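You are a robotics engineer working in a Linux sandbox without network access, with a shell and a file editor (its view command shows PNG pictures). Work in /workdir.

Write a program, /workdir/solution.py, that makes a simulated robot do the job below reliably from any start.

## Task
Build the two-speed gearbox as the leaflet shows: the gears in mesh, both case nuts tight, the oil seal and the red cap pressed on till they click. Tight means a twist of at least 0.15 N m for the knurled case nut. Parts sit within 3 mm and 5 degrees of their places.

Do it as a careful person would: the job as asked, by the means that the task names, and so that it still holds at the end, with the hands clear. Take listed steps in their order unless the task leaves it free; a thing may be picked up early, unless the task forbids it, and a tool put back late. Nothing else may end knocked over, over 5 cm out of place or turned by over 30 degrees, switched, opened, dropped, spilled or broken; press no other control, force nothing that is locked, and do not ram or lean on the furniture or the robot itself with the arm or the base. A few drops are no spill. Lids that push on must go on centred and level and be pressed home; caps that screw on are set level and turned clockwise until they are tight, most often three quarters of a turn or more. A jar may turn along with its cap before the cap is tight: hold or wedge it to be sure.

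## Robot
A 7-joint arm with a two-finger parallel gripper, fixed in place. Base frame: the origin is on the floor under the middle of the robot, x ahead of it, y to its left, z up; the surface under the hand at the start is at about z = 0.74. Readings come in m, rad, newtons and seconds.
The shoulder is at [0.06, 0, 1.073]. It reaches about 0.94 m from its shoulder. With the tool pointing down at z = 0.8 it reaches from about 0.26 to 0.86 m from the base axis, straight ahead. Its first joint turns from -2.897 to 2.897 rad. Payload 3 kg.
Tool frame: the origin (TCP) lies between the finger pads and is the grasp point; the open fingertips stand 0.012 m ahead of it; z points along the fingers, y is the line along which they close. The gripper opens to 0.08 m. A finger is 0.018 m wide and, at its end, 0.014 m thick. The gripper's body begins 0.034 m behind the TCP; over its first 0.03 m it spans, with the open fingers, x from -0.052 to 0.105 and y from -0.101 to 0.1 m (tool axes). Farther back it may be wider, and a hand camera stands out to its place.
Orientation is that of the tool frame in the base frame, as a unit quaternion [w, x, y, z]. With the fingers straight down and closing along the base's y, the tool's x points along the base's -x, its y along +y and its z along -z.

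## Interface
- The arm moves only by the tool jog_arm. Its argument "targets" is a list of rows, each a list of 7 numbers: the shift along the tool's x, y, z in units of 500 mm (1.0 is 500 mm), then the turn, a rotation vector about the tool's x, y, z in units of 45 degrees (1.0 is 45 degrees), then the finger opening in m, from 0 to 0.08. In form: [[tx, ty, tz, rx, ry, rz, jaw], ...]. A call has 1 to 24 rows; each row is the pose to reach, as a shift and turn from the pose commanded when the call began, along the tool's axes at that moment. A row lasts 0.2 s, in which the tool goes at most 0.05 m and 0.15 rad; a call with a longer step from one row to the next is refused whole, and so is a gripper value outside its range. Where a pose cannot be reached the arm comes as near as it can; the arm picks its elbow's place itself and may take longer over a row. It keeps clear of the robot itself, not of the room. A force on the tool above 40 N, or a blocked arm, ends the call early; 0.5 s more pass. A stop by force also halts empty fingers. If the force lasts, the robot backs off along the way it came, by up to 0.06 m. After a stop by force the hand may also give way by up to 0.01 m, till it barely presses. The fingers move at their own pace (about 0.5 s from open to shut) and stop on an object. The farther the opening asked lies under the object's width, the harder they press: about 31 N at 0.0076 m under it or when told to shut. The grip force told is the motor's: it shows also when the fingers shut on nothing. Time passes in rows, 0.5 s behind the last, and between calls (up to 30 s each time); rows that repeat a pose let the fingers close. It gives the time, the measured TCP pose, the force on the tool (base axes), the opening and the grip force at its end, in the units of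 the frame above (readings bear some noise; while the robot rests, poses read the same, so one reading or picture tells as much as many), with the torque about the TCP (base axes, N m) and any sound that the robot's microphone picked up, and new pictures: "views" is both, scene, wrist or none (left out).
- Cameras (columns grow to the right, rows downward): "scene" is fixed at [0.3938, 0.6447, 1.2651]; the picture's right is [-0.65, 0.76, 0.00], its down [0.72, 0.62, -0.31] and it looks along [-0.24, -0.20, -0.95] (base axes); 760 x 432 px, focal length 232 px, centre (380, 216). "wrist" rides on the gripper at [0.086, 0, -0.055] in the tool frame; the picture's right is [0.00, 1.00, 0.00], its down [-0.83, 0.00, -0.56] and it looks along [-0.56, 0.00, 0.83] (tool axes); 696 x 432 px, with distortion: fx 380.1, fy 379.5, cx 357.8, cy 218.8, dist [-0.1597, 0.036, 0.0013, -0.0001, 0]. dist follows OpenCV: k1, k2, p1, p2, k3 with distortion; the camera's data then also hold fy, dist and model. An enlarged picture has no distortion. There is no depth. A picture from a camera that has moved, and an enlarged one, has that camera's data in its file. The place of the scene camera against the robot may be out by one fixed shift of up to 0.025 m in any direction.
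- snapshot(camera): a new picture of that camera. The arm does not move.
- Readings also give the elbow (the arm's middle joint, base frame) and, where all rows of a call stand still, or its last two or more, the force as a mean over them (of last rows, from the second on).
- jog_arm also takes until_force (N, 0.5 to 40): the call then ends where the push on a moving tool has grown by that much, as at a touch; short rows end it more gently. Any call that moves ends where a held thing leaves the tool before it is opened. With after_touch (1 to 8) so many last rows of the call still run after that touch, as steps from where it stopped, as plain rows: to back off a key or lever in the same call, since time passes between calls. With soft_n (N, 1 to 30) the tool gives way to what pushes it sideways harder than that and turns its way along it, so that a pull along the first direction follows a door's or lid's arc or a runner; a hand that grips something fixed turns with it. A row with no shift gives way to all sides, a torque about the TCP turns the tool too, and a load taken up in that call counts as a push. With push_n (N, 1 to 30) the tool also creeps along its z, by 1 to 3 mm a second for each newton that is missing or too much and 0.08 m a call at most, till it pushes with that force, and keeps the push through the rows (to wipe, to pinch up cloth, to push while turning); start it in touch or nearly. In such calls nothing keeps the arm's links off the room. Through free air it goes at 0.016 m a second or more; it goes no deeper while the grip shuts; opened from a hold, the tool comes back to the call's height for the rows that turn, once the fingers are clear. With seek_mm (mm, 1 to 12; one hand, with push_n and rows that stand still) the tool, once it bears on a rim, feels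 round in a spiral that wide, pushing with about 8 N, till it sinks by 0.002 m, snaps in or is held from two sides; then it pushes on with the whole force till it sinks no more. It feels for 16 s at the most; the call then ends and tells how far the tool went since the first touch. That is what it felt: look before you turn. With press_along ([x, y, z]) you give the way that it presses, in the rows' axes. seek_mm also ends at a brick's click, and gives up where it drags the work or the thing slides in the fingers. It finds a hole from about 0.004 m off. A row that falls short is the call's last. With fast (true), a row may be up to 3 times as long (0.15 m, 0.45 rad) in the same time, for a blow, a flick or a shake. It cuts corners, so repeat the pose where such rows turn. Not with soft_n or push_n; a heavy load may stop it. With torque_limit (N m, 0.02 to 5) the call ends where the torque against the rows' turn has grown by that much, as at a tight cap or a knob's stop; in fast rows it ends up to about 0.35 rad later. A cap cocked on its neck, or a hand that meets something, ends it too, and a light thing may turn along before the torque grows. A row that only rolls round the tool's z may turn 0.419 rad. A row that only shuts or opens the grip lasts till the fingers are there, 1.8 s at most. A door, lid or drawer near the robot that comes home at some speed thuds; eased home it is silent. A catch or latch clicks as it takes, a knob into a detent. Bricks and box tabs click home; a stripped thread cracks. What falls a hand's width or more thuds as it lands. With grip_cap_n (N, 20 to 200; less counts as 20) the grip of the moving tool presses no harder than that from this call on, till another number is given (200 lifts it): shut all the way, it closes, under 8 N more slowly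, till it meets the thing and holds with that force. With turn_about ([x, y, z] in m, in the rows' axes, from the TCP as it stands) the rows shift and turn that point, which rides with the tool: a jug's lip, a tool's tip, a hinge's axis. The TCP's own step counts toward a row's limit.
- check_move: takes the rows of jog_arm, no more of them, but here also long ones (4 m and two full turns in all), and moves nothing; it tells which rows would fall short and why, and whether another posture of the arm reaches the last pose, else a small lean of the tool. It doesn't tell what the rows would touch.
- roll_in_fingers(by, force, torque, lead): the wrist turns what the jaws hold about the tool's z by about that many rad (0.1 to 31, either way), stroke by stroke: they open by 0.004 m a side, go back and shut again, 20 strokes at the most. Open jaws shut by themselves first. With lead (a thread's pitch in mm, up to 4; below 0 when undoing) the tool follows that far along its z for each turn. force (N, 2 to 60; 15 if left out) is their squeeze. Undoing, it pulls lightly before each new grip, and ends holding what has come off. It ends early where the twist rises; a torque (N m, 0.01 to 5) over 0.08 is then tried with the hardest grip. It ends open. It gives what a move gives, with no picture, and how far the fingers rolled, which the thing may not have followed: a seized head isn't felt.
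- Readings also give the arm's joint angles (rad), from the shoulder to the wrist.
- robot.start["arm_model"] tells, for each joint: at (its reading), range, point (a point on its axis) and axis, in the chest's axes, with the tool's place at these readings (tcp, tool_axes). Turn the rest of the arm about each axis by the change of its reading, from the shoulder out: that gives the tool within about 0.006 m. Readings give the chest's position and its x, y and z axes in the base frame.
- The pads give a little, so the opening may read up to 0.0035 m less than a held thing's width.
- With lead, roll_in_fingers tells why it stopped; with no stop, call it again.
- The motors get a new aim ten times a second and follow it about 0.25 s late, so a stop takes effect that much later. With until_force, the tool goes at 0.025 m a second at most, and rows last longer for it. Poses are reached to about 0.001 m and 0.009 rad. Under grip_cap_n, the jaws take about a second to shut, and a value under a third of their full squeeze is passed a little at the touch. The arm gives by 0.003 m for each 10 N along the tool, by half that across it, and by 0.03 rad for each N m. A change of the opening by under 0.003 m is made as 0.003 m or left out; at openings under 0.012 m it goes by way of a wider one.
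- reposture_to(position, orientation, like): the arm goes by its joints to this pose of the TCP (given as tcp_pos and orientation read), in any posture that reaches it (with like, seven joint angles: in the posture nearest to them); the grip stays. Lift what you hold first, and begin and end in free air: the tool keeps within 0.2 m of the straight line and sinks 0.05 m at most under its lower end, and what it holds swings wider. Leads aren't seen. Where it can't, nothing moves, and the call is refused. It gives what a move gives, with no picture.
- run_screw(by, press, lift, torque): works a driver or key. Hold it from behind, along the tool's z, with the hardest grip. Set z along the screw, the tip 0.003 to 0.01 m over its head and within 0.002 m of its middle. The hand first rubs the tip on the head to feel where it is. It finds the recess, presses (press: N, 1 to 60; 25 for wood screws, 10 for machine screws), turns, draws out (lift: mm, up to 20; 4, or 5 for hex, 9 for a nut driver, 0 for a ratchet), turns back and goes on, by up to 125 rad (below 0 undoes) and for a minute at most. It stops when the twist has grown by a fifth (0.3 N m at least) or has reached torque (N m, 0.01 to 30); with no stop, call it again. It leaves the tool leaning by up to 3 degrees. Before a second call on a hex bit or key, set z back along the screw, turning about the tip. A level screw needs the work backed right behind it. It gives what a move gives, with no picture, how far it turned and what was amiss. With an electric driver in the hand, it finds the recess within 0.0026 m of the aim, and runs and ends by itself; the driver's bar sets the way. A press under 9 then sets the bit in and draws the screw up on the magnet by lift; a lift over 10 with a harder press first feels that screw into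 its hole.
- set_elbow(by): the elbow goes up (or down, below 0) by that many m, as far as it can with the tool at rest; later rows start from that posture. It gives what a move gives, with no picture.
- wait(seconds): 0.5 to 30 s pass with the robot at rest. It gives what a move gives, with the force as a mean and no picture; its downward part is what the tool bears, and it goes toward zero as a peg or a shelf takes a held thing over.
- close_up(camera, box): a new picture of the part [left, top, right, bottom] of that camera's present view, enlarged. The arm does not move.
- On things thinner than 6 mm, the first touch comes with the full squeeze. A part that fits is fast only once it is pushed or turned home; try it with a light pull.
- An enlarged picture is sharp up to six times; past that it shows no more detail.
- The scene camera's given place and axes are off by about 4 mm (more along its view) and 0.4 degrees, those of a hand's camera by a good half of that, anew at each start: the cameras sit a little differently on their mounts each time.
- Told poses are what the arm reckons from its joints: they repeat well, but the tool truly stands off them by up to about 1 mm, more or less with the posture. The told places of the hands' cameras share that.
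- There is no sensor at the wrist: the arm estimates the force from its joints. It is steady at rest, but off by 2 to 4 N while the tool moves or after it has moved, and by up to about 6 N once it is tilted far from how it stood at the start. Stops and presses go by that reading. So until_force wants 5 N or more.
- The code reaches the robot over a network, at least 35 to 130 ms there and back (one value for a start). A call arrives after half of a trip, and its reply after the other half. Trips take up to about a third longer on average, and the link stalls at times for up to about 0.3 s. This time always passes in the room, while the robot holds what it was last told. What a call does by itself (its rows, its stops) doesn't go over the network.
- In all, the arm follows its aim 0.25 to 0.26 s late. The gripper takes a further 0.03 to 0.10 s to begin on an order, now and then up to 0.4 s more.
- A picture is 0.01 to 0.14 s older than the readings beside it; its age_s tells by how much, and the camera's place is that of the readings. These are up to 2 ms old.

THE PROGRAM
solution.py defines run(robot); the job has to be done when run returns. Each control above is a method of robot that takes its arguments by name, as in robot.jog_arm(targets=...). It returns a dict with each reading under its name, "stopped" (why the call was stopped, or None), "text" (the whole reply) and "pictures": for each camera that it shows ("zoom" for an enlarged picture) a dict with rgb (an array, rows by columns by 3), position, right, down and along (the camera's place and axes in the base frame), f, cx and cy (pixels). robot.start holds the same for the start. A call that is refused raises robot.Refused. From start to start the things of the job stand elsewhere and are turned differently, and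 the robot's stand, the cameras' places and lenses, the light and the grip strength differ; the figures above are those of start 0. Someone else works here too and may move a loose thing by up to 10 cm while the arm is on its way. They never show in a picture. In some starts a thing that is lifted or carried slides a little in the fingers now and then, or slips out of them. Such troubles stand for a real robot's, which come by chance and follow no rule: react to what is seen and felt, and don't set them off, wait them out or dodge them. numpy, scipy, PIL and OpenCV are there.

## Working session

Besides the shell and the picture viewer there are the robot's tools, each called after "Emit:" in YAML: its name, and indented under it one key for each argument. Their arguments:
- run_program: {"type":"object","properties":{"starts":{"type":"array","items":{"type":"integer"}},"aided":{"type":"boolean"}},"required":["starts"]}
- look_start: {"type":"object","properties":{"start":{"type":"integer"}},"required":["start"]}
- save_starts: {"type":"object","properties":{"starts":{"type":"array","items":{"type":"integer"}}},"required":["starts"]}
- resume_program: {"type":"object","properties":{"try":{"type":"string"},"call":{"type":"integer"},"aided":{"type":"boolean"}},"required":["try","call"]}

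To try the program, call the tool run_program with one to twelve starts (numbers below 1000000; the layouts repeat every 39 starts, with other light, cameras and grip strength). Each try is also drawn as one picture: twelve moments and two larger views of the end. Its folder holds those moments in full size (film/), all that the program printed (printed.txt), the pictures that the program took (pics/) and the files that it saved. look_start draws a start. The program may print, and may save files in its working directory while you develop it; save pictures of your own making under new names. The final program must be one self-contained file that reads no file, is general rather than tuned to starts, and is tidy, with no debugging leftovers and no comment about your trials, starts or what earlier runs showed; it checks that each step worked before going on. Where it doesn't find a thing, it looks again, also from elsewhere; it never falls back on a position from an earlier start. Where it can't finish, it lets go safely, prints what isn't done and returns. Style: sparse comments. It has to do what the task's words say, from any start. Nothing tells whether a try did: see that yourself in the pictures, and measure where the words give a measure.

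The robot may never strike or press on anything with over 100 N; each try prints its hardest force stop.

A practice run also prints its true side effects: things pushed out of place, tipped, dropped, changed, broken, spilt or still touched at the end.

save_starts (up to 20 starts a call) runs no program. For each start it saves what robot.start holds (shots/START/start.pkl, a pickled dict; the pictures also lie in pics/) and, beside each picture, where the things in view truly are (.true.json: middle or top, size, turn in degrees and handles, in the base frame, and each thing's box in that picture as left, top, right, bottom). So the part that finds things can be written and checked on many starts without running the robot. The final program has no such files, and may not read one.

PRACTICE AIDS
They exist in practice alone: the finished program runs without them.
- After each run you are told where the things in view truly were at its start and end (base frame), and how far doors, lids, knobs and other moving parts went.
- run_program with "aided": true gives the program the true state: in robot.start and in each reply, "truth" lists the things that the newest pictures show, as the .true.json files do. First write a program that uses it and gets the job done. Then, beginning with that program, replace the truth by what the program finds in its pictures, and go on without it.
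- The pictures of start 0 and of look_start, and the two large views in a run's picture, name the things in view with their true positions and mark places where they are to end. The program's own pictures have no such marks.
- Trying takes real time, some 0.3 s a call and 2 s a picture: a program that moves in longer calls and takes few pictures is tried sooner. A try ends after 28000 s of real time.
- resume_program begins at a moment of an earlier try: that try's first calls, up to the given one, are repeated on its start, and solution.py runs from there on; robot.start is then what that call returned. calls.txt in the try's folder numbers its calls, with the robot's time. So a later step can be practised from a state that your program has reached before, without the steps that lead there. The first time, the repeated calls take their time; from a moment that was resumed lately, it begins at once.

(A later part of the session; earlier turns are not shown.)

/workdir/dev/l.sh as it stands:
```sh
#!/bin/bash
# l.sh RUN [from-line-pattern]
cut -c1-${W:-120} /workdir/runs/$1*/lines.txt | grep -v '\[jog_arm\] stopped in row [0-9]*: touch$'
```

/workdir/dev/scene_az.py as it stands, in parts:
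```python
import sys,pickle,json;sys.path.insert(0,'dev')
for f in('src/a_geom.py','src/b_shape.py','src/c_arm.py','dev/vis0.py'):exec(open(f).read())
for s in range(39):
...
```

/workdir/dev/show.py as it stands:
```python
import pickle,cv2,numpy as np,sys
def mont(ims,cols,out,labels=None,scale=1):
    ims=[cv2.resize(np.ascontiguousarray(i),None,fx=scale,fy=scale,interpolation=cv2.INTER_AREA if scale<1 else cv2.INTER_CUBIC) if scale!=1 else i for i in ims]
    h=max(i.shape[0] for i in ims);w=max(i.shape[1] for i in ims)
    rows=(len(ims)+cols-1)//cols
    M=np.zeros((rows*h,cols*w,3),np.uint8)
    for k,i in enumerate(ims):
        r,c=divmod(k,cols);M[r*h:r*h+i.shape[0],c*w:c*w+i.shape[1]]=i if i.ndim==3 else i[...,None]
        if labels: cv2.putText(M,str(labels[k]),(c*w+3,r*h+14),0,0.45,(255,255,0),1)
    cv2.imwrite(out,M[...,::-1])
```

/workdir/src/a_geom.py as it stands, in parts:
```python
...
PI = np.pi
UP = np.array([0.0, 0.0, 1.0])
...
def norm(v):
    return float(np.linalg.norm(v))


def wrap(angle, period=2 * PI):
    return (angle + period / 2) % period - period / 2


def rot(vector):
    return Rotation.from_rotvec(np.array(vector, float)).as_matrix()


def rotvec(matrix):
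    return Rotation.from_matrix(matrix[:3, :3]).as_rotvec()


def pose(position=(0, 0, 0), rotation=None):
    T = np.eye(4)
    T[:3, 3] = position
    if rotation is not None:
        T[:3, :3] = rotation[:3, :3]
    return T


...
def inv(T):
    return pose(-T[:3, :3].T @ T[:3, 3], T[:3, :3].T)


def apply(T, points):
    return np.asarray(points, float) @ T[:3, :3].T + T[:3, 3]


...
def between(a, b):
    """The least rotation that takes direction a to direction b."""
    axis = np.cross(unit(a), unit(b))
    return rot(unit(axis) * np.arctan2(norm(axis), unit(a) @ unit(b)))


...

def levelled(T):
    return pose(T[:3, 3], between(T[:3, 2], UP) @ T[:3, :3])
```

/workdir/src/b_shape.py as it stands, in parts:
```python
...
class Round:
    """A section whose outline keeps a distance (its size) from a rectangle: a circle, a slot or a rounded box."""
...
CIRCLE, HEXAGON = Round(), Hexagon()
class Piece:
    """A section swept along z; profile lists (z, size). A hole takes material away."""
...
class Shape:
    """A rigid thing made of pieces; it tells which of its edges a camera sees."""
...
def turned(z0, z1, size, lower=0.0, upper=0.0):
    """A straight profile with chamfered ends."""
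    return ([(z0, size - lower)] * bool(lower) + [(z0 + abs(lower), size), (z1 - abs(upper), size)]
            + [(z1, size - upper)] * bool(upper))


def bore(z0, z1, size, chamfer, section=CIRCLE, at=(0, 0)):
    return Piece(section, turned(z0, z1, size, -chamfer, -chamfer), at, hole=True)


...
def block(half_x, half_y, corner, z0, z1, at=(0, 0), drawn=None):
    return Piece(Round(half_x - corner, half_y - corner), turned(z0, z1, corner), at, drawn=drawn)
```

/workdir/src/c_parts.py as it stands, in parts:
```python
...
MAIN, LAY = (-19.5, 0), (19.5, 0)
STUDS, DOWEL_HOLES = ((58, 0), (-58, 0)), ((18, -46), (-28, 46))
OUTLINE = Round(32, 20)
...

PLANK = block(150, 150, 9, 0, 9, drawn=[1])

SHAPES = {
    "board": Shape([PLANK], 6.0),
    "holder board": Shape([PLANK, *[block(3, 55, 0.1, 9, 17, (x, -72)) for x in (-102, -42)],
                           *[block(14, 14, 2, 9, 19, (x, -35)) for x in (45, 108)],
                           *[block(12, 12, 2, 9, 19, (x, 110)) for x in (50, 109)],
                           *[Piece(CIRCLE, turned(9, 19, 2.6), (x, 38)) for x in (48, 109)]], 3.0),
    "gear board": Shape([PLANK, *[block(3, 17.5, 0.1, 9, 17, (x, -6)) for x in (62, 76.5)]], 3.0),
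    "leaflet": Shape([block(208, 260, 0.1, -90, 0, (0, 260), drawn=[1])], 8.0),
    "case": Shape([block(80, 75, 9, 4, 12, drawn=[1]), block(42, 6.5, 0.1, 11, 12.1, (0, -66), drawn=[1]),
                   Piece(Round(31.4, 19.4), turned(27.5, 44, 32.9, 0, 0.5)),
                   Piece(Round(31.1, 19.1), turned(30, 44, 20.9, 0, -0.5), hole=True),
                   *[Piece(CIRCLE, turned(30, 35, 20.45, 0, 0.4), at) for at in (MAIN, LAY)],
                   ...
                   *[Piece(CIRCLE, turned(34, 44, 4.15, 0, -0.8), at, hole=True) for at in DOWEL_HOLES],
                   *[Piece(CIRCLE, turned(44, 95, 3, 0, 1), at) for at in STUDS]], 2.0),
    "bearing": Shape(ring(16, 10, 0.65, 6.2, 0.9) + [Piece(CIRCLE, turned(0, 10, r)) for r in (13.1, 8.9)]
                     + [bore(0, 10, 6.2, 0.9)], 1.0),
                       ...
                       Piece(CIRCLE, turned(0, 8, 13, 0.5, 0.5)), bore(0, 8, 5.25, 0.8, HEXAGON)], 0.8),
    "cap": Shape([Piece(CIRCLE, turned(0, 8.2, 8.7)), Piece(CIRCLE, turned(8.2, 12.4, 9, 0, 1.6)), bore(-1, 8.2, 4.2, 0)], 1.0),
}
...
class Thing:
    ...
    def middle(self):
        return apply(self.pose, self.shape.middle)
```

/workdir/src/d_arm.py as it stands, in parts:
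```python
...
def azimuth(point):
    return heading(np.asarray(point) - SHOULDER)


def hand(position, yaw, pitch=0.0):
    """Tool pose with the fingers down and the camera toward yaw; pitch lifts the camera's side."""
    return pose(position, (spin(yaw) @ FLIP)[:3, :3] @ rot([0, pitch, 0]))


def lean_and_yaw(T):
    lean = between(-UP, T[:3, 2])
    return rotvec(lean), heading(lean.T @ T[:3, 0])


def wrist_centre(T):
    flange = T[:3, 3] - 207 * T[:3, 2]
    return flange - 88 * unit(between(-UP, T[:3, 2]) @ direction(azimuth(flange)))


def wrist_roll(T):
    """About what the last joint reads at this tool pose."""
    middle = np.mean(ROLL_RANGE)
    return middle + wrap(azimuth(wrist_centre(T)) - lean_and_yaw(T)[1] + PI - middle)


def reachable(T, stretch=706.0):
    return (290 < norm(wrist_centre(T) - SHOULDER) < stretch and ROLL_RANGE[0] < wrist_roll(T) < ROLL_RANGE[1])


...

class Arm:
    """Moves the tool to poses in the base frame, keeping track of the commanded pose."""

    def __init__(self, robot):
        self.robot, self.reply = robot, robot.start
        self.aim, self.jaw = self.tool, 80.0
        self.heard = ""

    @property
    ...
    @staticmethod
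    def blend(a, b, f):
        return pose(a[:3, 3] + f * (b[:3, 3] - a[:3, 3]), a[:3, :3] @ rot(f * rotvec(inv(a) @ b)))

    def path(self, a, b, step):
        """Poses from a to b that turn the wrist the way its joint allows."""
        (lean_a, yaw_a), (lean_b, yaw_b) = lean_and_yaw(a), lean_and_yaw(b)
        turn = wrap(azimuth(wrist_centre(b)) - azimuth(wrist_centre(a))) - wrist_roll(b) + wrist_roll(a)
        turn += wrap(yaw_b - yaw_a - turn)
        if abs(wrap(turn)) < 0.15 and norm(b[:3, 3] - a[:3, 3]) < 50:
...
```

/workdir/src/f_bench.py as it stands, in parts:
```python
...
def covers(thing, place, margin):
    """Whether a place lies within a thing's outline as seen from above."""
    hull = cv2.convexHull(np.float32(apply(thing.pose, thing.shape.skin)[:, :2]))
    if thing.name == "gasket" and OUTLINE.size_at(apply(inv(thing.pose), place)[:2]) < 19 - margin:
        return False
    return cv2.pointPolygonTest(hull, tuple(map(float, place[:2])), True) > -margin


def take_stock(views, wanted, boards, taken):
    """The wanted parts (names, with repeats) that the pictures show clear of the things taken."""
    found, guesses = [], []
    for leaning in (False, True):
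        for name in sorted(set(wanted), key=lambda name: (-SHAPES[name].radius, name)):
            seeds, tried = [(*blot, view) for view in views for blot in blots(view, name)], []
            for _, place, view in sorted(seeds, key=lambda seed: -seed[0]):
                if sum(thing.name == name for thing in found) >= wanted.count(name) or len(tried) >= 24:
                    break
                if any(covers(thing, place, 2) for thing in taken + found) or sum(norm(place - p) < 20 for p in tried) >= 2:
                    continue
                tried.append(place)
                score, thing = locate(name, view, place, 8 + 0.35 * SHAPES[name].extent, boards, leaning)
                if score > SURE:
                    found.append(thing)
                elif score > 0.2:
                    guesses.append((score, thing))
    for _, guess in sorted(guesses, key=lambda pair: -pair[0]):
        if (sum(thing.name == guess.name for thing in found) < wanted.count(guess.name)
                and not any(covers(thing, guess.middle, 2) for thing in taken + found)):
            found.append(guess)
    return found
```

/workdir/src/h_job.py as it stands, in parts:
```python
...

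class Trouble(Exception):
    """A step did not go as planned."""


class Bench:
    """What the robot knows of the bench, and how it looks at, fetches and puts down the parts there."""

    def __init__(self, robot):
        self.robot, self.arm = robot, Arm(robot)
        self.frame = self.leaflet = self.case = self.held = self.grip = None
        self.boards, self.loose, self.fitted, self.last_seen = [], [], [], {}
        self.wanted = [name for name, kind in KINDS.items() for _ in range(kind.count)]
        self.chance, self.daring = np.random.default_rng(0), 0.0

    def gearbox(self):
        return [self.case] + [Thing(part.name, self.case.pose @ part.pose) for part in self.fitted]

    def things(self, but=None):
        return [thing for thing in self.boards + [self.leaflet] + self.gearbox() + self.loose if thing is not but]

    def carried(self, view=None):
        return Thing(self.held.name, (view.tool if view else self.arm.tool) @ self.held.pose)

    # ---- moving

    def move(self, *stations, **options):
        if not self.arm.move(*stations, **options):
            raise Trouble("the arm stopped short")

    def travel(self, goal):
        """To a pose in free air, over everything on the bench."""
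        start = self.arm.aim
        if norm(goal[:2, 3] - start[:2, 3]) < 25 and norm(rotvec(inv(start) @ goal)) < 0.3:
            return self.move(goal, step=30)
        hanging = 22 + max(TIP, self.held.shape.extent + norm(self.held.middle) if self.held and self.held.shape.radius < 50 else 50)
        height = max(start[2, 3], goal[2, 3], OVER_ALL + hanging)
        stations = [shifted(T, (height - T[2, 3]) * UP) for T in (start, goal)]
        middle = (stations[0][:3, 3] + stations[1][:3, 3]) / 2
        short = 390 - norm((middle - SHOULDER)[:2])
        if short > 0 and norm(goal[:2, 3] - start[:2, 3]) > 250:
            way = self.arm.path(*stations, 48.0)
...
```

View /workdir/start0/pics/000_scene.png

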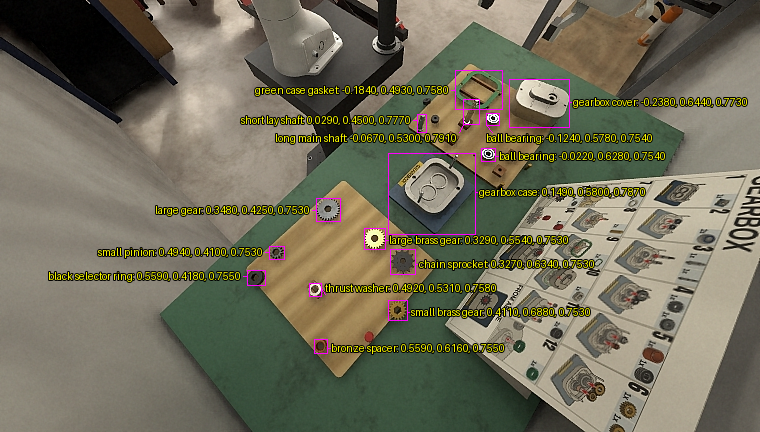

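```bash
cd /workdir && ls runs | tail -12; W=130 dev/l.sh 020 | head -150; ls runs/027*; cat dev/lib.py dev/see.py
```

```text
018_start0
019_start0
020_start3
020_start5
020_start6
021_start6
022_start6
023_start6
024_start6
025_start6
026_start6
027_start6
5   [jog_arm] out of reach, approached as far as the arm can: row 5 (row 5: the arm is stretched; short by 0.011 m and 0.017 rad) 
Traceback (most recent call last):
  File "solution.py", line 1573, in run
    job.look_round();job.survey(job.tiles(-60))
    ~~~~~~~~~~~~~~^^
  File "solution.py", line 1114, in look_round
    self.travel(self.viewpoint(near + 30 * UP, 330, 0.1, azimuth(near) + PI))
    ~~~~~~~~~~~^^^^^^^^^^^^^^^^^^^^^^^^^^^^^^^^^^^^^^^^^^^^^^^^^^^^^^^^^^^^^^
  File "solution.py", line 1072, in travel
    self.move(*stations, goal)
    ~~~~~~~~~^^^^^^^^^^^^^^^^^
  File "solution.py", line 1057, in move
    raise Trouble("the arm stopped short")
<run_path>.Trouble: the arm stopped short

5   [jog_arm] out of reach, approached as far as the arm can: row 7 (row 7: the arm is stretched; short by 0.023 m and 0.035 rad) 
Traceback (most recent call last):
  File "solution.py", line 1573, in run
    job.look_round();job.survey(job.tiles(-60))
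    ~~~~~~~~~~~~~~^^
  File "solution.py", line 1114, in look_round
    self.travel(self.viewpoint(near + 30 * UP, 330, 0.1, azimuth(near) + PI))
    ~~~~~~~~~~~^^^^^^^^^^^^^^^^^^^^^^^^^^^^^^^^^^^^^^^^^^^^^^^^^^^^^^^^^^^^^^
  File "solution.py", line 1072, in travel
    self.move(*stations, goal)
    ~~~~~~~~~^^^^^^^^^^^^^^^^^
  File "solution.py", line 1057, in move
    raise Trouble("the arm stopped short")
<run_path>.Trouble: the arm stopped short

34 stock 20 [('bearing', 31)]
34 ==== state 0 bearing t=57 cpu=21
36 inspect#0 bearing 0.83 [567.5 -16.8 754. ] tilt 0
39 gripped bearing 30.70 32 32.60
43 held#1 bearing 0.82 [-0.05  0.43  0.09] [0.2 0.2 0.2]
44 case#2  0.66 [-0.58 -0.25 -0.19] [-0.  -0.1  0. ]
47 lower bearing 30.00 29.83 0 [0.8, -4.7, 6.1]
52 fitted#3 bearing 0.85 [-19.47   0.29  31.44] [   2.3    0.2 -105.7]
52 ==== state 1 bearing t=102 cpu=25
54 inspect#4 bearing 0.83 [471.2 -20.5 751.9] tilt 30
57 gripped bearing 30.20 32 33.00
61 held#5 bearing 0.81 [-0.73  0.36  0.12] [ 0.2 -0.1  0.4]
62 case#6  0.65 [ 0.35 -0.11  0.04] [0.1 0.2 0. ]
65 lower bearing 30.00 29.56 0 [-2.3, 1.8, 6.9]
70 fitted#7 bearing 0.86 [19.75  0.53 30.41] [-1.000e-01  4.000e-01 -1.202e+02]
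70 ==== state 2 lay shaft t=135 cpu=27
72 inspect#8 lay shaft 0.51 [665.  110.9 768.5] tilt 0
75 gripped lay shaft 13.00 13 32.90
78 held#9 lay shaft 0.78 [-0.09 -0.32  0.6 ] [-1.   0.8 -0.3]
79 case#10  0.63 [-0.08  0.05  0.29] [ 0.1 -0.   0.1]
82 lower lay shaft 31.00 31.26 0 [0.4, -0.5, 8.1]
87 fitted#11 lay shaft 0.80 [19.45  0.62 30.68] [ 1.   0.2 76.1]
87 ==== state 3 main shaft t=164 cpu=30
89 inspect#12 main shaft 0.35 [470.8  89.9 791. ] tilt 0
92 gripped main shaft 11.80 12 32.70
95 held#13 main shaft 0.59 [0.58 0.08 0.01] [ 0.5 -0.3 -1.6]
96 case#14  0.62 [ 0.3   0.34 -0.32] [ 0.  0. -0.]
99 lower main shaft 31.00 30.11 0 [-0.9, -1.1, 7.5]
104 fitted#15 main shaft 0.69 [-19.62   0.58  31.06] [ 0.7  0.1 89.5]
104 ==== state 4 large gear t=194 cpu=33
106 inspect#16 large gear 0.62 [ 443.5 -284.9  753.5] tilt 0
109 gripped large gear 54.60 55.70 32.90
112 held#17 large gear 0.76 [ 0.38 -0.27 -0.44] [-0.1  0.2 -0.4]
113 case#18  0.62 [-0.39  0.34 -0.15] [ 0.  -0.  -0.1]
117 lower large gear 66.00 65.62 0 [2.2, -1.3, 0.1]
122 fitted#19 large gear 0.59 [-19.7   -0.38  41.57] [-1.000e-01 -1.000e-01  1.195e+02]
122 ==== state 5 pinion t=226 cpu=40
124 inspect#20 pinion 0.58 [ 512.6 -284.3  753.5] tilt 0
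126 inspect#21 pinion 0.75 [ 512.5 -284.2  753.5] tilt 0
129 gripped pinion 0.00 29.50 23.90
132 TROUBLE the fingers missed the pinion
155 inspect#22 pinion 0.58 [ 472.1 -329.8  753.5] tilt 0
157 inspect#23 pinion 0.70 [ 472.4 -329.7  753.5] tilt 0
160 gripped pinion 28.10 29.50 33.10
164 held#24 pinion 0.79 [ 0.02  0.56 -0.17] [-0.4  0.2  0.2]
165 case#25  0.61 [ 0.12 -0.23  0.32] [-0.2 -0.1  0. ]
166 fitted#26 lay shaft 0.82 [20.37  0.06 30.61] [-0.8 -0.8 75.5]
167 fitted#27 large gear 0.71 [-19.54  -0.15  41.34] [  0.6  -1.  119. ]
170 lower pinion 66 65.63 0 [1.7, -2.0, -0.1]
172 lower pinion 42.00 41.53 0 [1.0, -2.6, 2.1]
177 fitted#28 pinion 0.71 [19.6  -0.23 42.  ] [ -0.4  -0.1 -44.3]
177 ==== state 6 spacer t=319 cpu=52
179 inspect#29 spacer 0.72 [ 463.6 -478.7  755. ] tilt 0
182 gripped spacer 21.00 22 33.30
185 held#30 spacer 0.86 [0.14 0.97 0.06] [-0.2 -0.  -0.5]
186 case#31  0.65 [-0.34 -0.4  -0.09] [-0. -0.  0.]
190 lower spacer 51.00 51.24 0 [0.7, -0.7, 1.6]
195 fitted#32 spacer 0.85 [20.43  0.29 51.32] [ 0.2  0.2 72.9]
195 ==== state 7 selector ring t=348 cpu=54
197 inspect#33 selector ring 0.79 [ 387.  -559.6  755. ] tilt 0
200 gripped selector ring 31.10 32 33.20
203 held#34 selector ring 0.78 [-0.5  -0.07  0.07] [-0.1  0.   0.5]
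204 case#35  0.65 [ 0.15 -0.05 -0.06] [ 0.1  0.1 -0.1]
205 fitted#36 main shaft 0.73 [-19.92   1.08  31.34] [ 1.5 -0.3 89.2]
209 lower selector ring 66.00 65.32 0 [-0.5, -1.5, 1.4]
214 fitted#37 selector ring 0.71 [-18.97   0.27  51.  ] [ 1.000e-01 -7.000e-01  1.491e+02]
214 ==== state 8 small brass gear t=379 cpu=57
216 inspect#38 small brass gear 0.65 [ 606.1 -313.9  753.5] tilt 0
219 gripped small brass gear 36.30 37.70 33.00
222 held#39 small brass gear 0.74 [ 0.33 -0.38 -0.36] [0.5 0.2 0.3]
223 case#40  0.64 [-0.01  0.25  0.09] [0.  0.1 0.1]
224 fitted#41 lay shaft 0.74 [19.8   0.14 31.67] [ 0.3  0.2 76.7]
227 lower small brass gear 63.00 62.82 0 [1.4, -1.8, -1.4]
232 fitted#42 small brass gear 0.75 [19.81 -0.07 62.08] [   0.3   -1.4 -162.9]
232 ==== state 9 large brass gear t=405 cpu=60
234 inspect#43 large brass gear 0.71 [ 653.5 -464.4  753.5] tilt 0
237 gripped large brass gear 46.20 47.60 33.20
240 held#44 large brass gear 0.79 [ 0.82  0.34 -0.48] [-0.2  0.3  0.2]
241 case#45  0.66 [ 0.03 -0.02 -0.21] [-0.1 -0.  -0.1]
242 fitted#46 small brass gear 0.75 [ 1.969e+01 -6.000e-02  6.220e+01] [  -0.2    0.2 -163.1]
246 lower large brass gear 63.00 63.22 0 [0.9, -1.3, 1.4]
251 fitted#47 large brass gear 0.78 [-1.956e+01  6.000e-02  6.237e+01] [  0.2  -0.5 126.5]
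251 ==== state 10 washer t=438 cpu=64
253 inspect#48 washer 0.80 [ 506.2 -487.2  758. ] tilt 0
256 gripped washer 24.80 26 32.90
259 held#49 washer 0.74 [ 0.44  0.64 -0.24] [0.2 0.5 1.8]
260 case#50  0.66 [ 0.13 -0.01 -0.  ] [ 0.1  0.  -0. ]
264 lower washer 75.00 75.08 0 [-0.2, -2.9, 2.7]
269 fitted#51 washer 0.84 [-19.48  -0.35  72.05] [  0.9  -1.1 135.7]
269 ==== state 11 dowel t=467 cpu=66
271 inspect#52 dowel 0.90 [455.4 119.6 760. ] tilt 0
274 gripped dowel 6.90 8 33.10
277 held#53 dowel 0.80 [0.15 0.33 0.11] [0.1 0.1 0.4]
278 case#54  0.69 [-0.1  -0.14  0.28] [-0. -0.  0.]
282 lower dowel 34.00 33.86 0 [1.3, -0.5, 8.7]
287 fitted#55 dowel 0.87 [ 18.17 -46.03  35.51] [-1.  -0.2  1.6]
287 ==== state 12 dowel t=501 cpu=71
289 inspect#56 dowel 0.86 [390.8  93.3 760. ] tilt 0
292 gripped dowel 6.90 8 33.00
295 held#57 dowel 0.80 [-0.38  0.32 -0.19] [ 0.2 -0.2 -0.1]
303 inspect#58 dowel 0.85 [ 467.2 -321.4  760. ] tilt 0
306 gripped dowel 6.70 8 32.80
309 held#59 dowel 0.78 [ 1.03 -0.35 -0.47] [-0.3  0.2  0.3]
310 case#60  0.65 [-0.02  0.3  -0.28] [ 0.1 -0.   0. ]
314 lower dowel 34.00 34.26 0 [-1.2, -0.8, 7.3]
319 fitted#61 dowel 0.87 [-27.81  46.48  35.06] [-0.6 -0.  60. ]
319 ==== state 13 gasket t=554 cpu=78
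321 inspect#62 gasket 0.59 [436.8 207.4 757.7] tilt 0
323 inspect#63 gasket 0.79 [436.3 207.7 757.7] tilt 0
325 inspect#64 gasket 0.80 [436.1 207.3 757.7] tilt 0
328 gripped gasket 10.90 12.50 33.00
331 held#65 gasket 0.79 [ 0.54 -0.42 -0.03] [-0.1  0.   0.2]
332 case#66  0.55 [ 0.09  0.06 -0.08] [-0.   0.   0.1]
336 lower gasket 62.00 62.51 0 [0.1, 0.5, 2.6]
341 fitted#67 gasket 0.72 [-0.37  0.21 43.87] [ 0.1 -0.2  0. ]
341 ==== state 14 cover t=592 cpu=81
343 inspect#68 cover 0.73 [582.4 256.1 772.5] tilt 0
346 gripped cover 33.60 34 32.80
349 held#69 cover 0.71 [-0.22 -0.15 -0.01] [-0.2  0.2  0.3]
350 case#70  0.61 [ 0.03  0.36 -0.76] [ 0.   0.1 -0.1]
calls.txt
film
film.png
lines.txt
log.pkl
pics
printed.txt
solution.py
state15.pkl
state16.pkl
state17.pkl
state18.pkl
state19.pkl
state20.pkl
import sys,pickle,glob,json,time; sys.path.insert(0,'/workdir/dev')
from show import mont
for _f in sorted(glob.glob('/workdir/src/*.py')): exec(compile(open(_f).read(),_f,'exec'))
np.set_printoptions(precision=2,suppress=True,linewidth=170)
def draw(v,items,k=1,crop=None,most=1500):
    im=cv2.resize(v.rgb,None,fx=k,fy=k,interpolation=cv2.INTER_CUBIC).copy()
    for sh,T in items:
        p,_=sh.edges(apply(inv(T),v.eye),most);p=apply(T,p);p=p[v.shows(p)]
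        for u in np.round((v.project(p)+.5)*k-.5).astype(int): im[u[1],u[0]]=(255,0,255)
    if crop is not None:
        c=(v.project(crop[0])+.5)*k;r=crop[1]*v.scale(crop[0])*k
        im=cv2.resize(cv2.getRectSubPix(im,(int(2*r),int(2*r)),tuple(map(float,c))),(crop[2],crop[2]),interpolation=cv2.INTER_AREA)
    return im
def truth(s):
    T=[]
    for c in('scene','wrist'):
        for t in json.load(open(f'/workdir/shots/{s%39}/pics/000_{c}.true.json'))['things']:
            if not any(u['name']==t['name'] and u['centre']==t['centre'] for u in T): T.append(t)
    return T
def note(*a): pass
def getlog(run):
    L=pickle.load(open(f'/workdir/runs/{run}/log.pkl','rb'))
    for e in L:
        v=View.__new__(View);v.__dict__.update(e['view']);e['v']=v
    return L
def use(e):
    View.mount,View.cast=e['mount'],e['cast'];e['v'].forget();return e['v']
exec(open('/workdir/dev/lib.py').read())
# see.py run idx,idx|what [size] [cols] [nodraw]
L=getlog(sys.argv[1]);sel=sys.argv[2];size=int(sys.argv[3]) if len(sys.argv)>3 else 300;cols=int(sys.argv[4]) if len(sys.argv)>4 else 5
idx=[int(x) for x in sel.split(',')] if sel[0].isdigit() else [i for i,e in enumerate(L) if e['what'] in sel.split(',')]
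ims=[]
for i in idx:
    e=L[i];v=use(e);sh=SHAPES[e['name']]
    k=size/(2*(sh.extent+5)*v.scale(apply(e['pose'],sh.middle)))
    ims.append(draw(v,[(sh,e['pose'])] if len(sys.argv)<6 else [],k,(apply(e['pose'],sh.middle),sh.extent+5,size)))
mont(ims,cols,'/workdir/v/m1.png',[f"{i} {L[i]['what']} {L[i]['text'][:22]}" for i in idx])
```

```bash
cd /workdir && W=110 dev/l.sh 027 | awk '/stroke/{printf "%s:%s ", $3,$5; next}{print}' | grep -v "stopped in row" | cut -c1-700 | head -90; grep -n -B3 -A2 "left the tool" runs/01[0-9]_start0/lines.txt | cut -c1-200 | head -60
```

```text
360 ==== state 15 nut t=628 cpu=1
362 inspect#0 nut 0.73 [644.1  60.9 755.4] tilt 0
365 gripped nut 21.00 22 33.10
368 held#1 nut 0.82 -0.66 -0.24 -0.22 | 0.0 0.5 0.0
369 case#2  0.64 -0.31 -0.86 1.06 | -0.1 -0.1 0.3
26:0.11 27:0.27 28:0.18 435 fitted#3 nut 0.78 58.25 0.01 81.24 | 0.2 0.0 -42.0
435 ==== state 16 nut t=789 cpu=3
437 inspect#4 nut 0.80 [601.5 128.6 755.4] tilt 0
440 gripped nut 20.80 22 32.80
443 held#5 nut 0.80 0.14 0.16 0.09 | 0.2 -0.1 0.5
444 case#6  0.52 0.30 0.21 0.00 | 0.0 0.0 -0.9
27:0.13 28:0.17 29:0.10 512 fitted#7 nut 0.75 -58.26 -0.33 81.13 | 0.3 -0.4 63.4
512 ==== state 17 seal t=945 cpu=5
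514 inspect#8 seal 0.80 [ 578.2 -524.5  753. ] tilt 0
517 gripped seal 20.80 22 32.50
520 held#9 seal 0.81 -0.16 -0.24 -0.12 | -0.3 -0.3 0.7
521 case#10  0.59 0.32 -0.21 0.00 | 0.0 0.0 0.4
524 lower seal 92.00 91.59 0 [1.5, -0.7, 0.9]
530 press seal -8.00 7.70 [0.7, -1.5, 2.6]
531 press seal -6.00 6.40 [0.7, -0.3, 2.4]
532 press seal -4.00 4.30 [0.3, -0.8, 2.0]
533 press seal -2.00 2.20 [0.1, -1.6, 2.4]
534 press seal 0.00 1.20 [0.5, -0.8, 4.1]
535 press seal 2.00 1.10 [-1.6, -0.5, 9.2]
536 press seal 4.00 1.00 [-3.2, -0.3, 14.5]
537 press seal 6.00 0.90 [-4.8, 0.1, 20.0]
538 press seal 8.00 0.80 [-6.5, 0.4, 25.2]
539   [jog_arm] heard: snap | None
539 press seal 10.00 0.10 [-5.3, 0.5, 28.1]
542 fitted#11 seal 0.82 -19.26 0.14 88.04 | 0.6 -0.2 118.9
542 ==== state 18 sprocket t=988 cpu=10
544 inspect#12 sprocket 0.61 [ 509.1 -562.1  753. ] tilt 0
547 gripped sprocket 52.50 51.60 33.00
550 held#13 sprocket 0.65 -0.21 0.11 -0.16 | -0.0 0.1 0.1
551 case#14  0.69 -0.30 -0.04 0.00 | 0.0 0.0 -0.0
552 fitted#15 main shaft 0.44 -19.59 0.11 31.18 | 0.3 0.1 90.1
555 lower sprocket 97.90 97.65 0 [1.3, -0.3, 1.7]
560 fitted#16 sprocket 0.58 -18.90 -0.09 97.28 | -1.2 0.6 150.3
560 ==== state 19 cap t=1014 cpu=12
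562 inspect#17 cap 0.79 [ 615.3 -537.9  755.2] tilt 0
565 gripped cap 16.80 18 32.90
568 held#18 cap 0.76 -0.52 0.67 -0.50 | -0.1 -0.1 0.5
569 case#19  0.41 0.09 0.96 0.00 | 0.0 0.0 -0.9
572 lower cap 105.50 109.96 0 [0.8, 0.7, 2.8]
573 lower cap 105.50 109.86 1 [0.4, -0.5, 1.0]
575 lower cap 105.50 110.56 2 [0.6, -0.9, 3.1]
577 lower cap 105.50 106.06 3 [-2.2, -2.7, 1.1]
583 press cap -8.00 8.30 [0.9, -0.6, 1.4]
584 press cap -6.00 6.30 [1.0, -2.2, 1.7]
585 press cap -4.00 4.40 [0.8, -2.5, 1.9]
586 press cap -2.00 2.20 [1.1, -1.8, 0.4]
587 press cap 0.00 0.20 [0.9, -2.9, 1.4]
588 press cap 2.00 0.00 [0.2, -3.1, 5.5]
589 press cap 4.00 -0.20 [-1.4, -3.2, 10.9]
590   [jog_arm] heard: snap | None
590 press cap 6.00 -1.10 [-3.9, -4.1, 14.8]
593 fitted#20 cap 0.84 -18.96 -0.57 104.93 | 0.5 -0.7 121.3
593 ==== state 20  t=1063 cpu=16
runs/018_start0/lines.txt-30-105 ==== state 4 large gear t=185 cpu=15
runs/018_start0/lines.txt-31-107 inspect#17 large gear 0.65 [348.  425.4 753.5] tilt 0
runs/018_start0/lines.txt-32-110 gripped large gear 54.60 55.70 30.60
runs/018_start0/lines.txt:33:112   [jog_arm] stopped in row 11: the held thing left the tool; the commanded pose is now the measured one | stopped in row 11: the held thing left the tool; the commande
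runs/018_start0/lines.txt-34-Traceback (most recent call last):
runs/018_start0/lines.txt-35-  File "solution.py", line 1558, in run
```

```bash
cd /workdir && grep -E "stroke|torque|stopped" runs/027_start6/lines.txt | head -40 | cut -c1-150 | tr '\n' ';'; echo; grep -h -i -B2 "left the tool\|left the" runs/01[4-9]_start0/calls.txt runs/01[4-9]_start0/printed.txt runs/01[4-9]_start0/lines.txt 2>/dev/null| cut -c1-160 | head -40; head -5 runs/018_start0/calls.txt | cut -c1-200; sed -n 108,113p runs/018_start0/calls.txt | cut -c1-200
```

```text
372   [jog_arm] stopped in row 13: touch;374 stroke 0 True 0.12 21.00;376 stroke 1 True 0.13 21.00;378 stroke 2 True 0.07 21.00;380   [jog_arm] stopped in row 4: the torque grew by the amount asked; the commanded pose is now the measured one;380 stroke 3 False 0.10 21.00;382 stroke 4 True 0.04 20.80;384 stroke 5 True 0.03 20.80;386 stroke 6 True 0.00 21.00;388 stroke 7 True 0.07 20.80;390 stroke 8 True -0.01 20.80;392   [jog_arm] stopped in row 4: the torque grew by the amount asked; the commanded pose is now the measured one;392 stroke 9 False 0.13 20.60;394 stroke 10 True 0.13 20.40;396 stroke 11 True 0.05 20.40;398 stroke 12 True 0.13 20.60;400 stroke 13 True 0.03 20.60;402 stroke 14 True 0.08 20.80;404 stroke 15 True 0.02 20.80;406 stroke 16 True 0.11 20.60;408 stroke 17 True 0.00 20.60;410 stroke 18 True 0.03 20.40;412 stroke 19 True 0.06 20.40;414 stroke 20 True -0.07 20.40;416 stroke 21 True 0.08 20.60;418 stroke 22 True 0.12 20.60;420 stroke 23 True 0.01 20.80;422 stroke 24 True 0.07 20.60;424   [jog_arm] stopped in row 4: the torque grew by the amount asked; the commanded pose is now the measured one;424 stroke 25 False -0.22 20.40;426   [jog_arm] stopped in row 4: the torque grew by the amount asked; the commanded pose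 is now the measured one;426 stroke 26 False 0.11 20.60;428 stroke 27 True 0.27 20.60;430 stroke 28 True 0.18 20.40;447   [jog_arm] stopped in row 12: touch;449 stroke 0 True 0.17 20.80;451 stroke 1 True 0.11 20.80;453 stroke 2 True -0.03 21.00;455 stroke 3 True 0.06 21.00;457 stroke 4 True 0.09 21.00;
begin [168.2 579.3 795. ] -0.8 [-2.0, 0.4, 2.8] 0.12 0.0 stopped in row 4: the held thing left the tool; the commanded pose is now the measured one
--
107 inspect#17 large gear 0.65 [348.  425.4 753.5] tilt 0
110 gripped large gear 54.60 55.70 30.60
112   [jog_arm] stopped in row 11: the held thing left the tool; the commanded pose is now the measured one | stopped in row 11: the held thing left the tool; t
1 4.8 s jog_arm
2 4.9 s close_up
3 7.5 s jog_arm
4 7.6 s close_up
5 15.3 s jog_arm
108 196.2 s jog_arm
109 198.2 s jog_arm
110 199.2 s jog_arm
111 200.6 s jog_arm
112 203.9 s jog_arm
```

```bash
cd /workdir && python3 - <<'EOF'
import re
def sub(f,a,b,n=1):
    s=open(f).read(); assert s.count(a)>=1,(f,a); open(f,'w').write(s.replace(a,b) if n==0 else s.replace(a,b,n))
# parts
sub('src/c_parts.py','''"cap": Shape([Piece(CIRCLE, turned(0, 8.2, 8.7)), Piece(CIRCLE, turned(8.2, 12.4, 9, 0, 1.6)),''','''"cap": Shape([Piece(CIRCLE, turned(0, 8.2, 8.7, 0.35)), Piece(CIRCLE, turned(8.2, 12.5, 9, 0, 1.6)),''')
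sub('src/c_parts.py','''PLANK = block(150, 150, 9, 0, 9, drawn=[1])

''','''PLANK = block(150, 150, 9, 0, 9, drawn=[1])
CASE_BODY = [block(80, 75, 9, 4, 12, drawn=[1]), block(42, 6.5, 0.1, 11, 12.1, (0, -66), drawn=[1]),
             Piece(Round(31.4, 19.4), turned(27.5, 44, 32.9, 0, 0.5))]
CASE_STUDS = [Piece(CIRCLE, turned(44, 95, 3, 0, 1), at) for at in STUDS]


def cover(z):
    return [Piece(OUTLINE, turned(z, z + 36, 32, 0, 1)), Piece(Round(19.5), turned(z + 36, z + 47, 17, 0, 0.9)),
            Piece(CIRCLE, turned(z + 42, z + 47, 11.2, 0, -0.8), MAIN, hole=True), bore(z + 25, z + 42, 6.3, 0, at=MAIN),
            *[bore(z, z + 36, 3.3, 0.5, at=at) for at in STUDS]]


''')
sub('src/c_parts.py','''    "case": Shape([block(80, 75, 9, 4, 12, drawn=[1]), block(42, 6.5, 0.1, 11, 12.1, (0, -66), drawn=[1]),
                   Piece(Round(31.4, 19.4), turned(27.5, 44, 32.9, 0, 0.5)),
                   Piece(Round(31.1''','''    "case": Shape([*CASE_BODY, Piece(Round(31.1''')
sub('src/c_parts.py','''                   *[Piece(CIRCLE, turned(44, 95, 3, 0, 1), at) for at in STUDS]], 2.0),
''','''                   *CASE_STUDS], 2.0),
    "closed case": Shape(CASE_BODY + cover(45.5) + CASE_STUDS, 2.0),
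''')
s=open('src/c_parts.py').read()
s=re.sub(r'    "cover": Shape\(\[Piece\(OUTLINE.*?1\.5\),\n    "nut"','    "cover": Shape(cover(0), 1.5),\n    "nut"',s,flags=re.S)
s=s.replace('''        return apply(self.pose, self.shape.middle)
''','''        return apply(self.pose, self.shape.middle)

    @property
    def skin(self):
        return apply(self.pose, self.shape.skin)
''')
open('src/c_parts.py','w').write(s)
sub('src/f_bench.py','apply(thing.pose, thing.shape.skin)[:, :2]','thing.skin[:, :2]')
sub('src/f_bench.py','def take_stock(views, wanted, boards, taken):','def take_stock(views, wanted, boards, taken, disproved):')
sub('src/f_bench.py','''                elif score > 0.2:
''','''                elif score > 0.2 and not any(wrong.name == name and covers(wrong, thing.middle, 5) for wrong in disproved):
''')
# arm
s=open('src/d_arm.py').read()
i=s.index('class Arm:')
s=s[:i].replace('290 < norm','240 < norm')+'''class Trouble(Exception):
    """A step did not go as planned."""


class Arm:
    """Moves the tool to poses in the base frame, keeping track of the commanded pose."""

    def __init__(self, robot):
        self.robot, self.reply = robot, robot.start
        self.aim, self.jaw = self.tool, 80.0
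        self.clicked = self.dropped = False

    @property
    def tool(self):
        w, x, y, z = self.reply["orientation"]
        return pose(1000 * np.array(self.reply["tcp_pos"]), Rotation.from_quat([x, y, z, w]).as_matrix())

    @property
    def width(self):
        return 1000 * self.reply["grip_width"]

    @property
    def lag(self):
        return self.aim[:3, 3] - self.tool[:3, 3]

    def rows(self, poses, jaws):
        steps = [inv(self.aim) @ T for T in poses]
        return [[*map(float, s[:3, 3] / 500), *map(float, rotvec(s) / (PI / 4)), float(np.clip(jaw / 1000, 0, 0.08))]
                for s, jaw in zip(steps, jaws)]

    def send(self, poses, pressing=False, jaws=None, **options):
        """One call through the poses; tells whether it got to the last."""
        line = [self.aim] + list(poses)
        try:
            self.reply = self.robot.jog_arm(targets=self.rows(poses, jaws or [self.jaw] * len(poses)), **options)
        except self.robot.Refused as refusal:
            raise Trouble(f"a move was refused ({refusal})") from refusal
        here, text = self.tool, self.reply["text"]
        self.clicked |= any("heard" in words and ("snap" in words or "click" in words) for words in text.splitlines())
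        self.dropped |= "left the tool" in text
        if "on the row's line" in text:
            fine = [blend(a, b, f) for a, b in zip(line, line[1:]) for f in np.linspace(0, 1, 21)]
            self.aim = min(fine, key=lambda T: apart(T, here))
        elif self.reply["stopped"] or "out of reach" in text:
            self.aim = here
        else:
            self.aim = poses[-1]
            if not pressing:
                self.catch_up()
        return not self.reply["stopped"] and ("out of reach" not in text or apart(here, poses[-1]) < 3)

    def catch_up(self):
        """A lag beyond the arm's own slack means that the commanded pose is misjudged."""
        shift, turn = -self.lag, rotvec(self.tool @ inv(self.aim))
        shift *= max(0.0, 1 - 1.0 / (norm(shift) + 1e-9))
        turn *= max(0.0, 1 - 0.010 / (norm(turn) + 1e-9))
        self.aim = pose(self.aim[:3, 3] + shift, rot(turn) @ self.aim[:3, :3])

    def follow(self, poses, step=48.0, rest=1, **options):
        """Goes through the poses in rows of at most that step; tells whether it got to the last."""
        poses, arrived = poses + poses[-1:] * rest, True
        while poses:
            poses = [T for a, b in zip([self.aim] + poses, poses) for T in steps_between(a, b, step)]
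            count = min(len(poses), 24)
            count = next((k for k in range(count) if norm(rotvec(inv(self.aim) @ poses[k])) > 2.9), count)
            arrived = self.send(poses[:count], **options)
            if self.reply["stopped"]:
                return False
            poses = poses[count:]
        return arrived

    def grip(self, opening):
        self.jaw, self.dropped = opening, False
        self.send([self.aim], pressing=True)


'''
s=s.replace('''class Trouble(Exception):''','''def sweep(a, b, step):
    """Poses from a to b that turn the wrist the way its joint allows."""
    (lean_a, yaw_a), (lean_b, yaw_b) = lean_and_yaw(a), lean_and_yaw(b)
    turn = wrap(azimuth(wrist_centre(b)) - azimuth(wrist_centre(a))) - wrist_roll(b) + wrist_roll(a)
    turn += wrap(yaw_b - yaw_a - turn)
    count = max(1, int(np.ceil(max(norm(b[:3, 3] - a[:3, 3]) / step, np.hypot(turn, norm(lean_b - lean_a)) / 0.13))))
    return [pose(a[:3, 3] + f * (b[:3, 3] - a[:3, 3]), rot(lean_a + f * (lean_b - lean_a)) @ hand((0, 0, 0), yaw_a + f * turn)[:3, :3])
            for f in np.arange(count + 1) / count]


def steps_between(a, b, step):
    count = int(np.ceil(max(norm(b[:3, 3] - a[:3, 3]) / step, norm(rotvec(inv(a) @ b)) / 0.14, 1) - 1e-6))
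    return [blend(a, b, k / count) for k in range(1, count + 1)]


class Trouble(Exception):''')
open('src/d_arm.py','w').write(s)
sub('src/a_geom.py','''def levelled(T):
    return pose(T[:3, 3], between(T[:3, 2], UP) @ T[:3, :3])
''','''def blend(a, b, f):
    return pose(a[:3, 3] + f * (b[:3, 3] - a[:3, 3]), a[:3, :3] @ rot(f * rotvec(inv(a) @ b)))


def apart(a, b):
    """How far two poses differ, with a radian counted as 30 mm."""
    return norm(a[:3, 3] - b[:3, 3]) + 30 * norm(rotvec(inv(a) @ b))
''')
EOF
grep -n "levelled" src/*.py; cat /tmp/s.py 2>/dev/null | head -40
```

```text
exec(open('dev/lib.py').read())
class R: start=pickle.load(open('shots/0/start.pkl','rb'))
for s in (0,1,2,9):
    F,B,leaf,C,m,c,found=pickle.load(open(f'dev/world{s}.pkl','rb'))
    job=Builder(R);job.frame=F;job.boards=[Thing('holder board',B[0]),Thing('gear board',B[1])];job.leaflet=Thing('leaflet',leaf);job.case=Thing('case',C)
    job.loose=[Thing(*f) for f in found]
    for p in job.loose:
        if p.name=='cap': p.pose=p.pose@pose(2*p.shape.middle,FLIP)
        if tilt(p.pose)<.06: p.pose=pose((*p.pose[:2,3],max(ground(job.boards,p.pose[:3,3]),749+KINDS[p.name].raised if KINDS[p.name].raised else 0)),levelled(p.pose))
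    for seat in SEATS:
        t0=time.time();part=job.find(seat.name);kind=KINDS[seat.name];known={}
        plan=tilt(part.pose)<.8 and job.best_grip(part,list(grips_on(part,job.boards,(0,),(kind.tip+TIP,))),lambda g:job.way_in(seat,g.local,g.width,known))
        if plan: 
            if s==0: print(seat.name,'open',plan[0].opening-plan[0].width,'cost %.1f'%plan[0].cost,np.array(plan[1]),'%.1fs'%(time.time()-t0))
        else:
            r=job.restage(part);print(s,seat.name,'RESTAGE tilt %.0f'%np.degrees(tilt(part.pose)),r and ('cost %.1f'%r[0].cost,np.degrees(tilt(part.pose@r[0].local@FLIP)).round(),r[1][1]),'%.1fs'%(time.time()-t0))
        job.loose.remove(part);job.fitted.append(Thing(seat.name,pose((*seat.at,seat.z),spin(plan[1][1] if plan else 0))))
```

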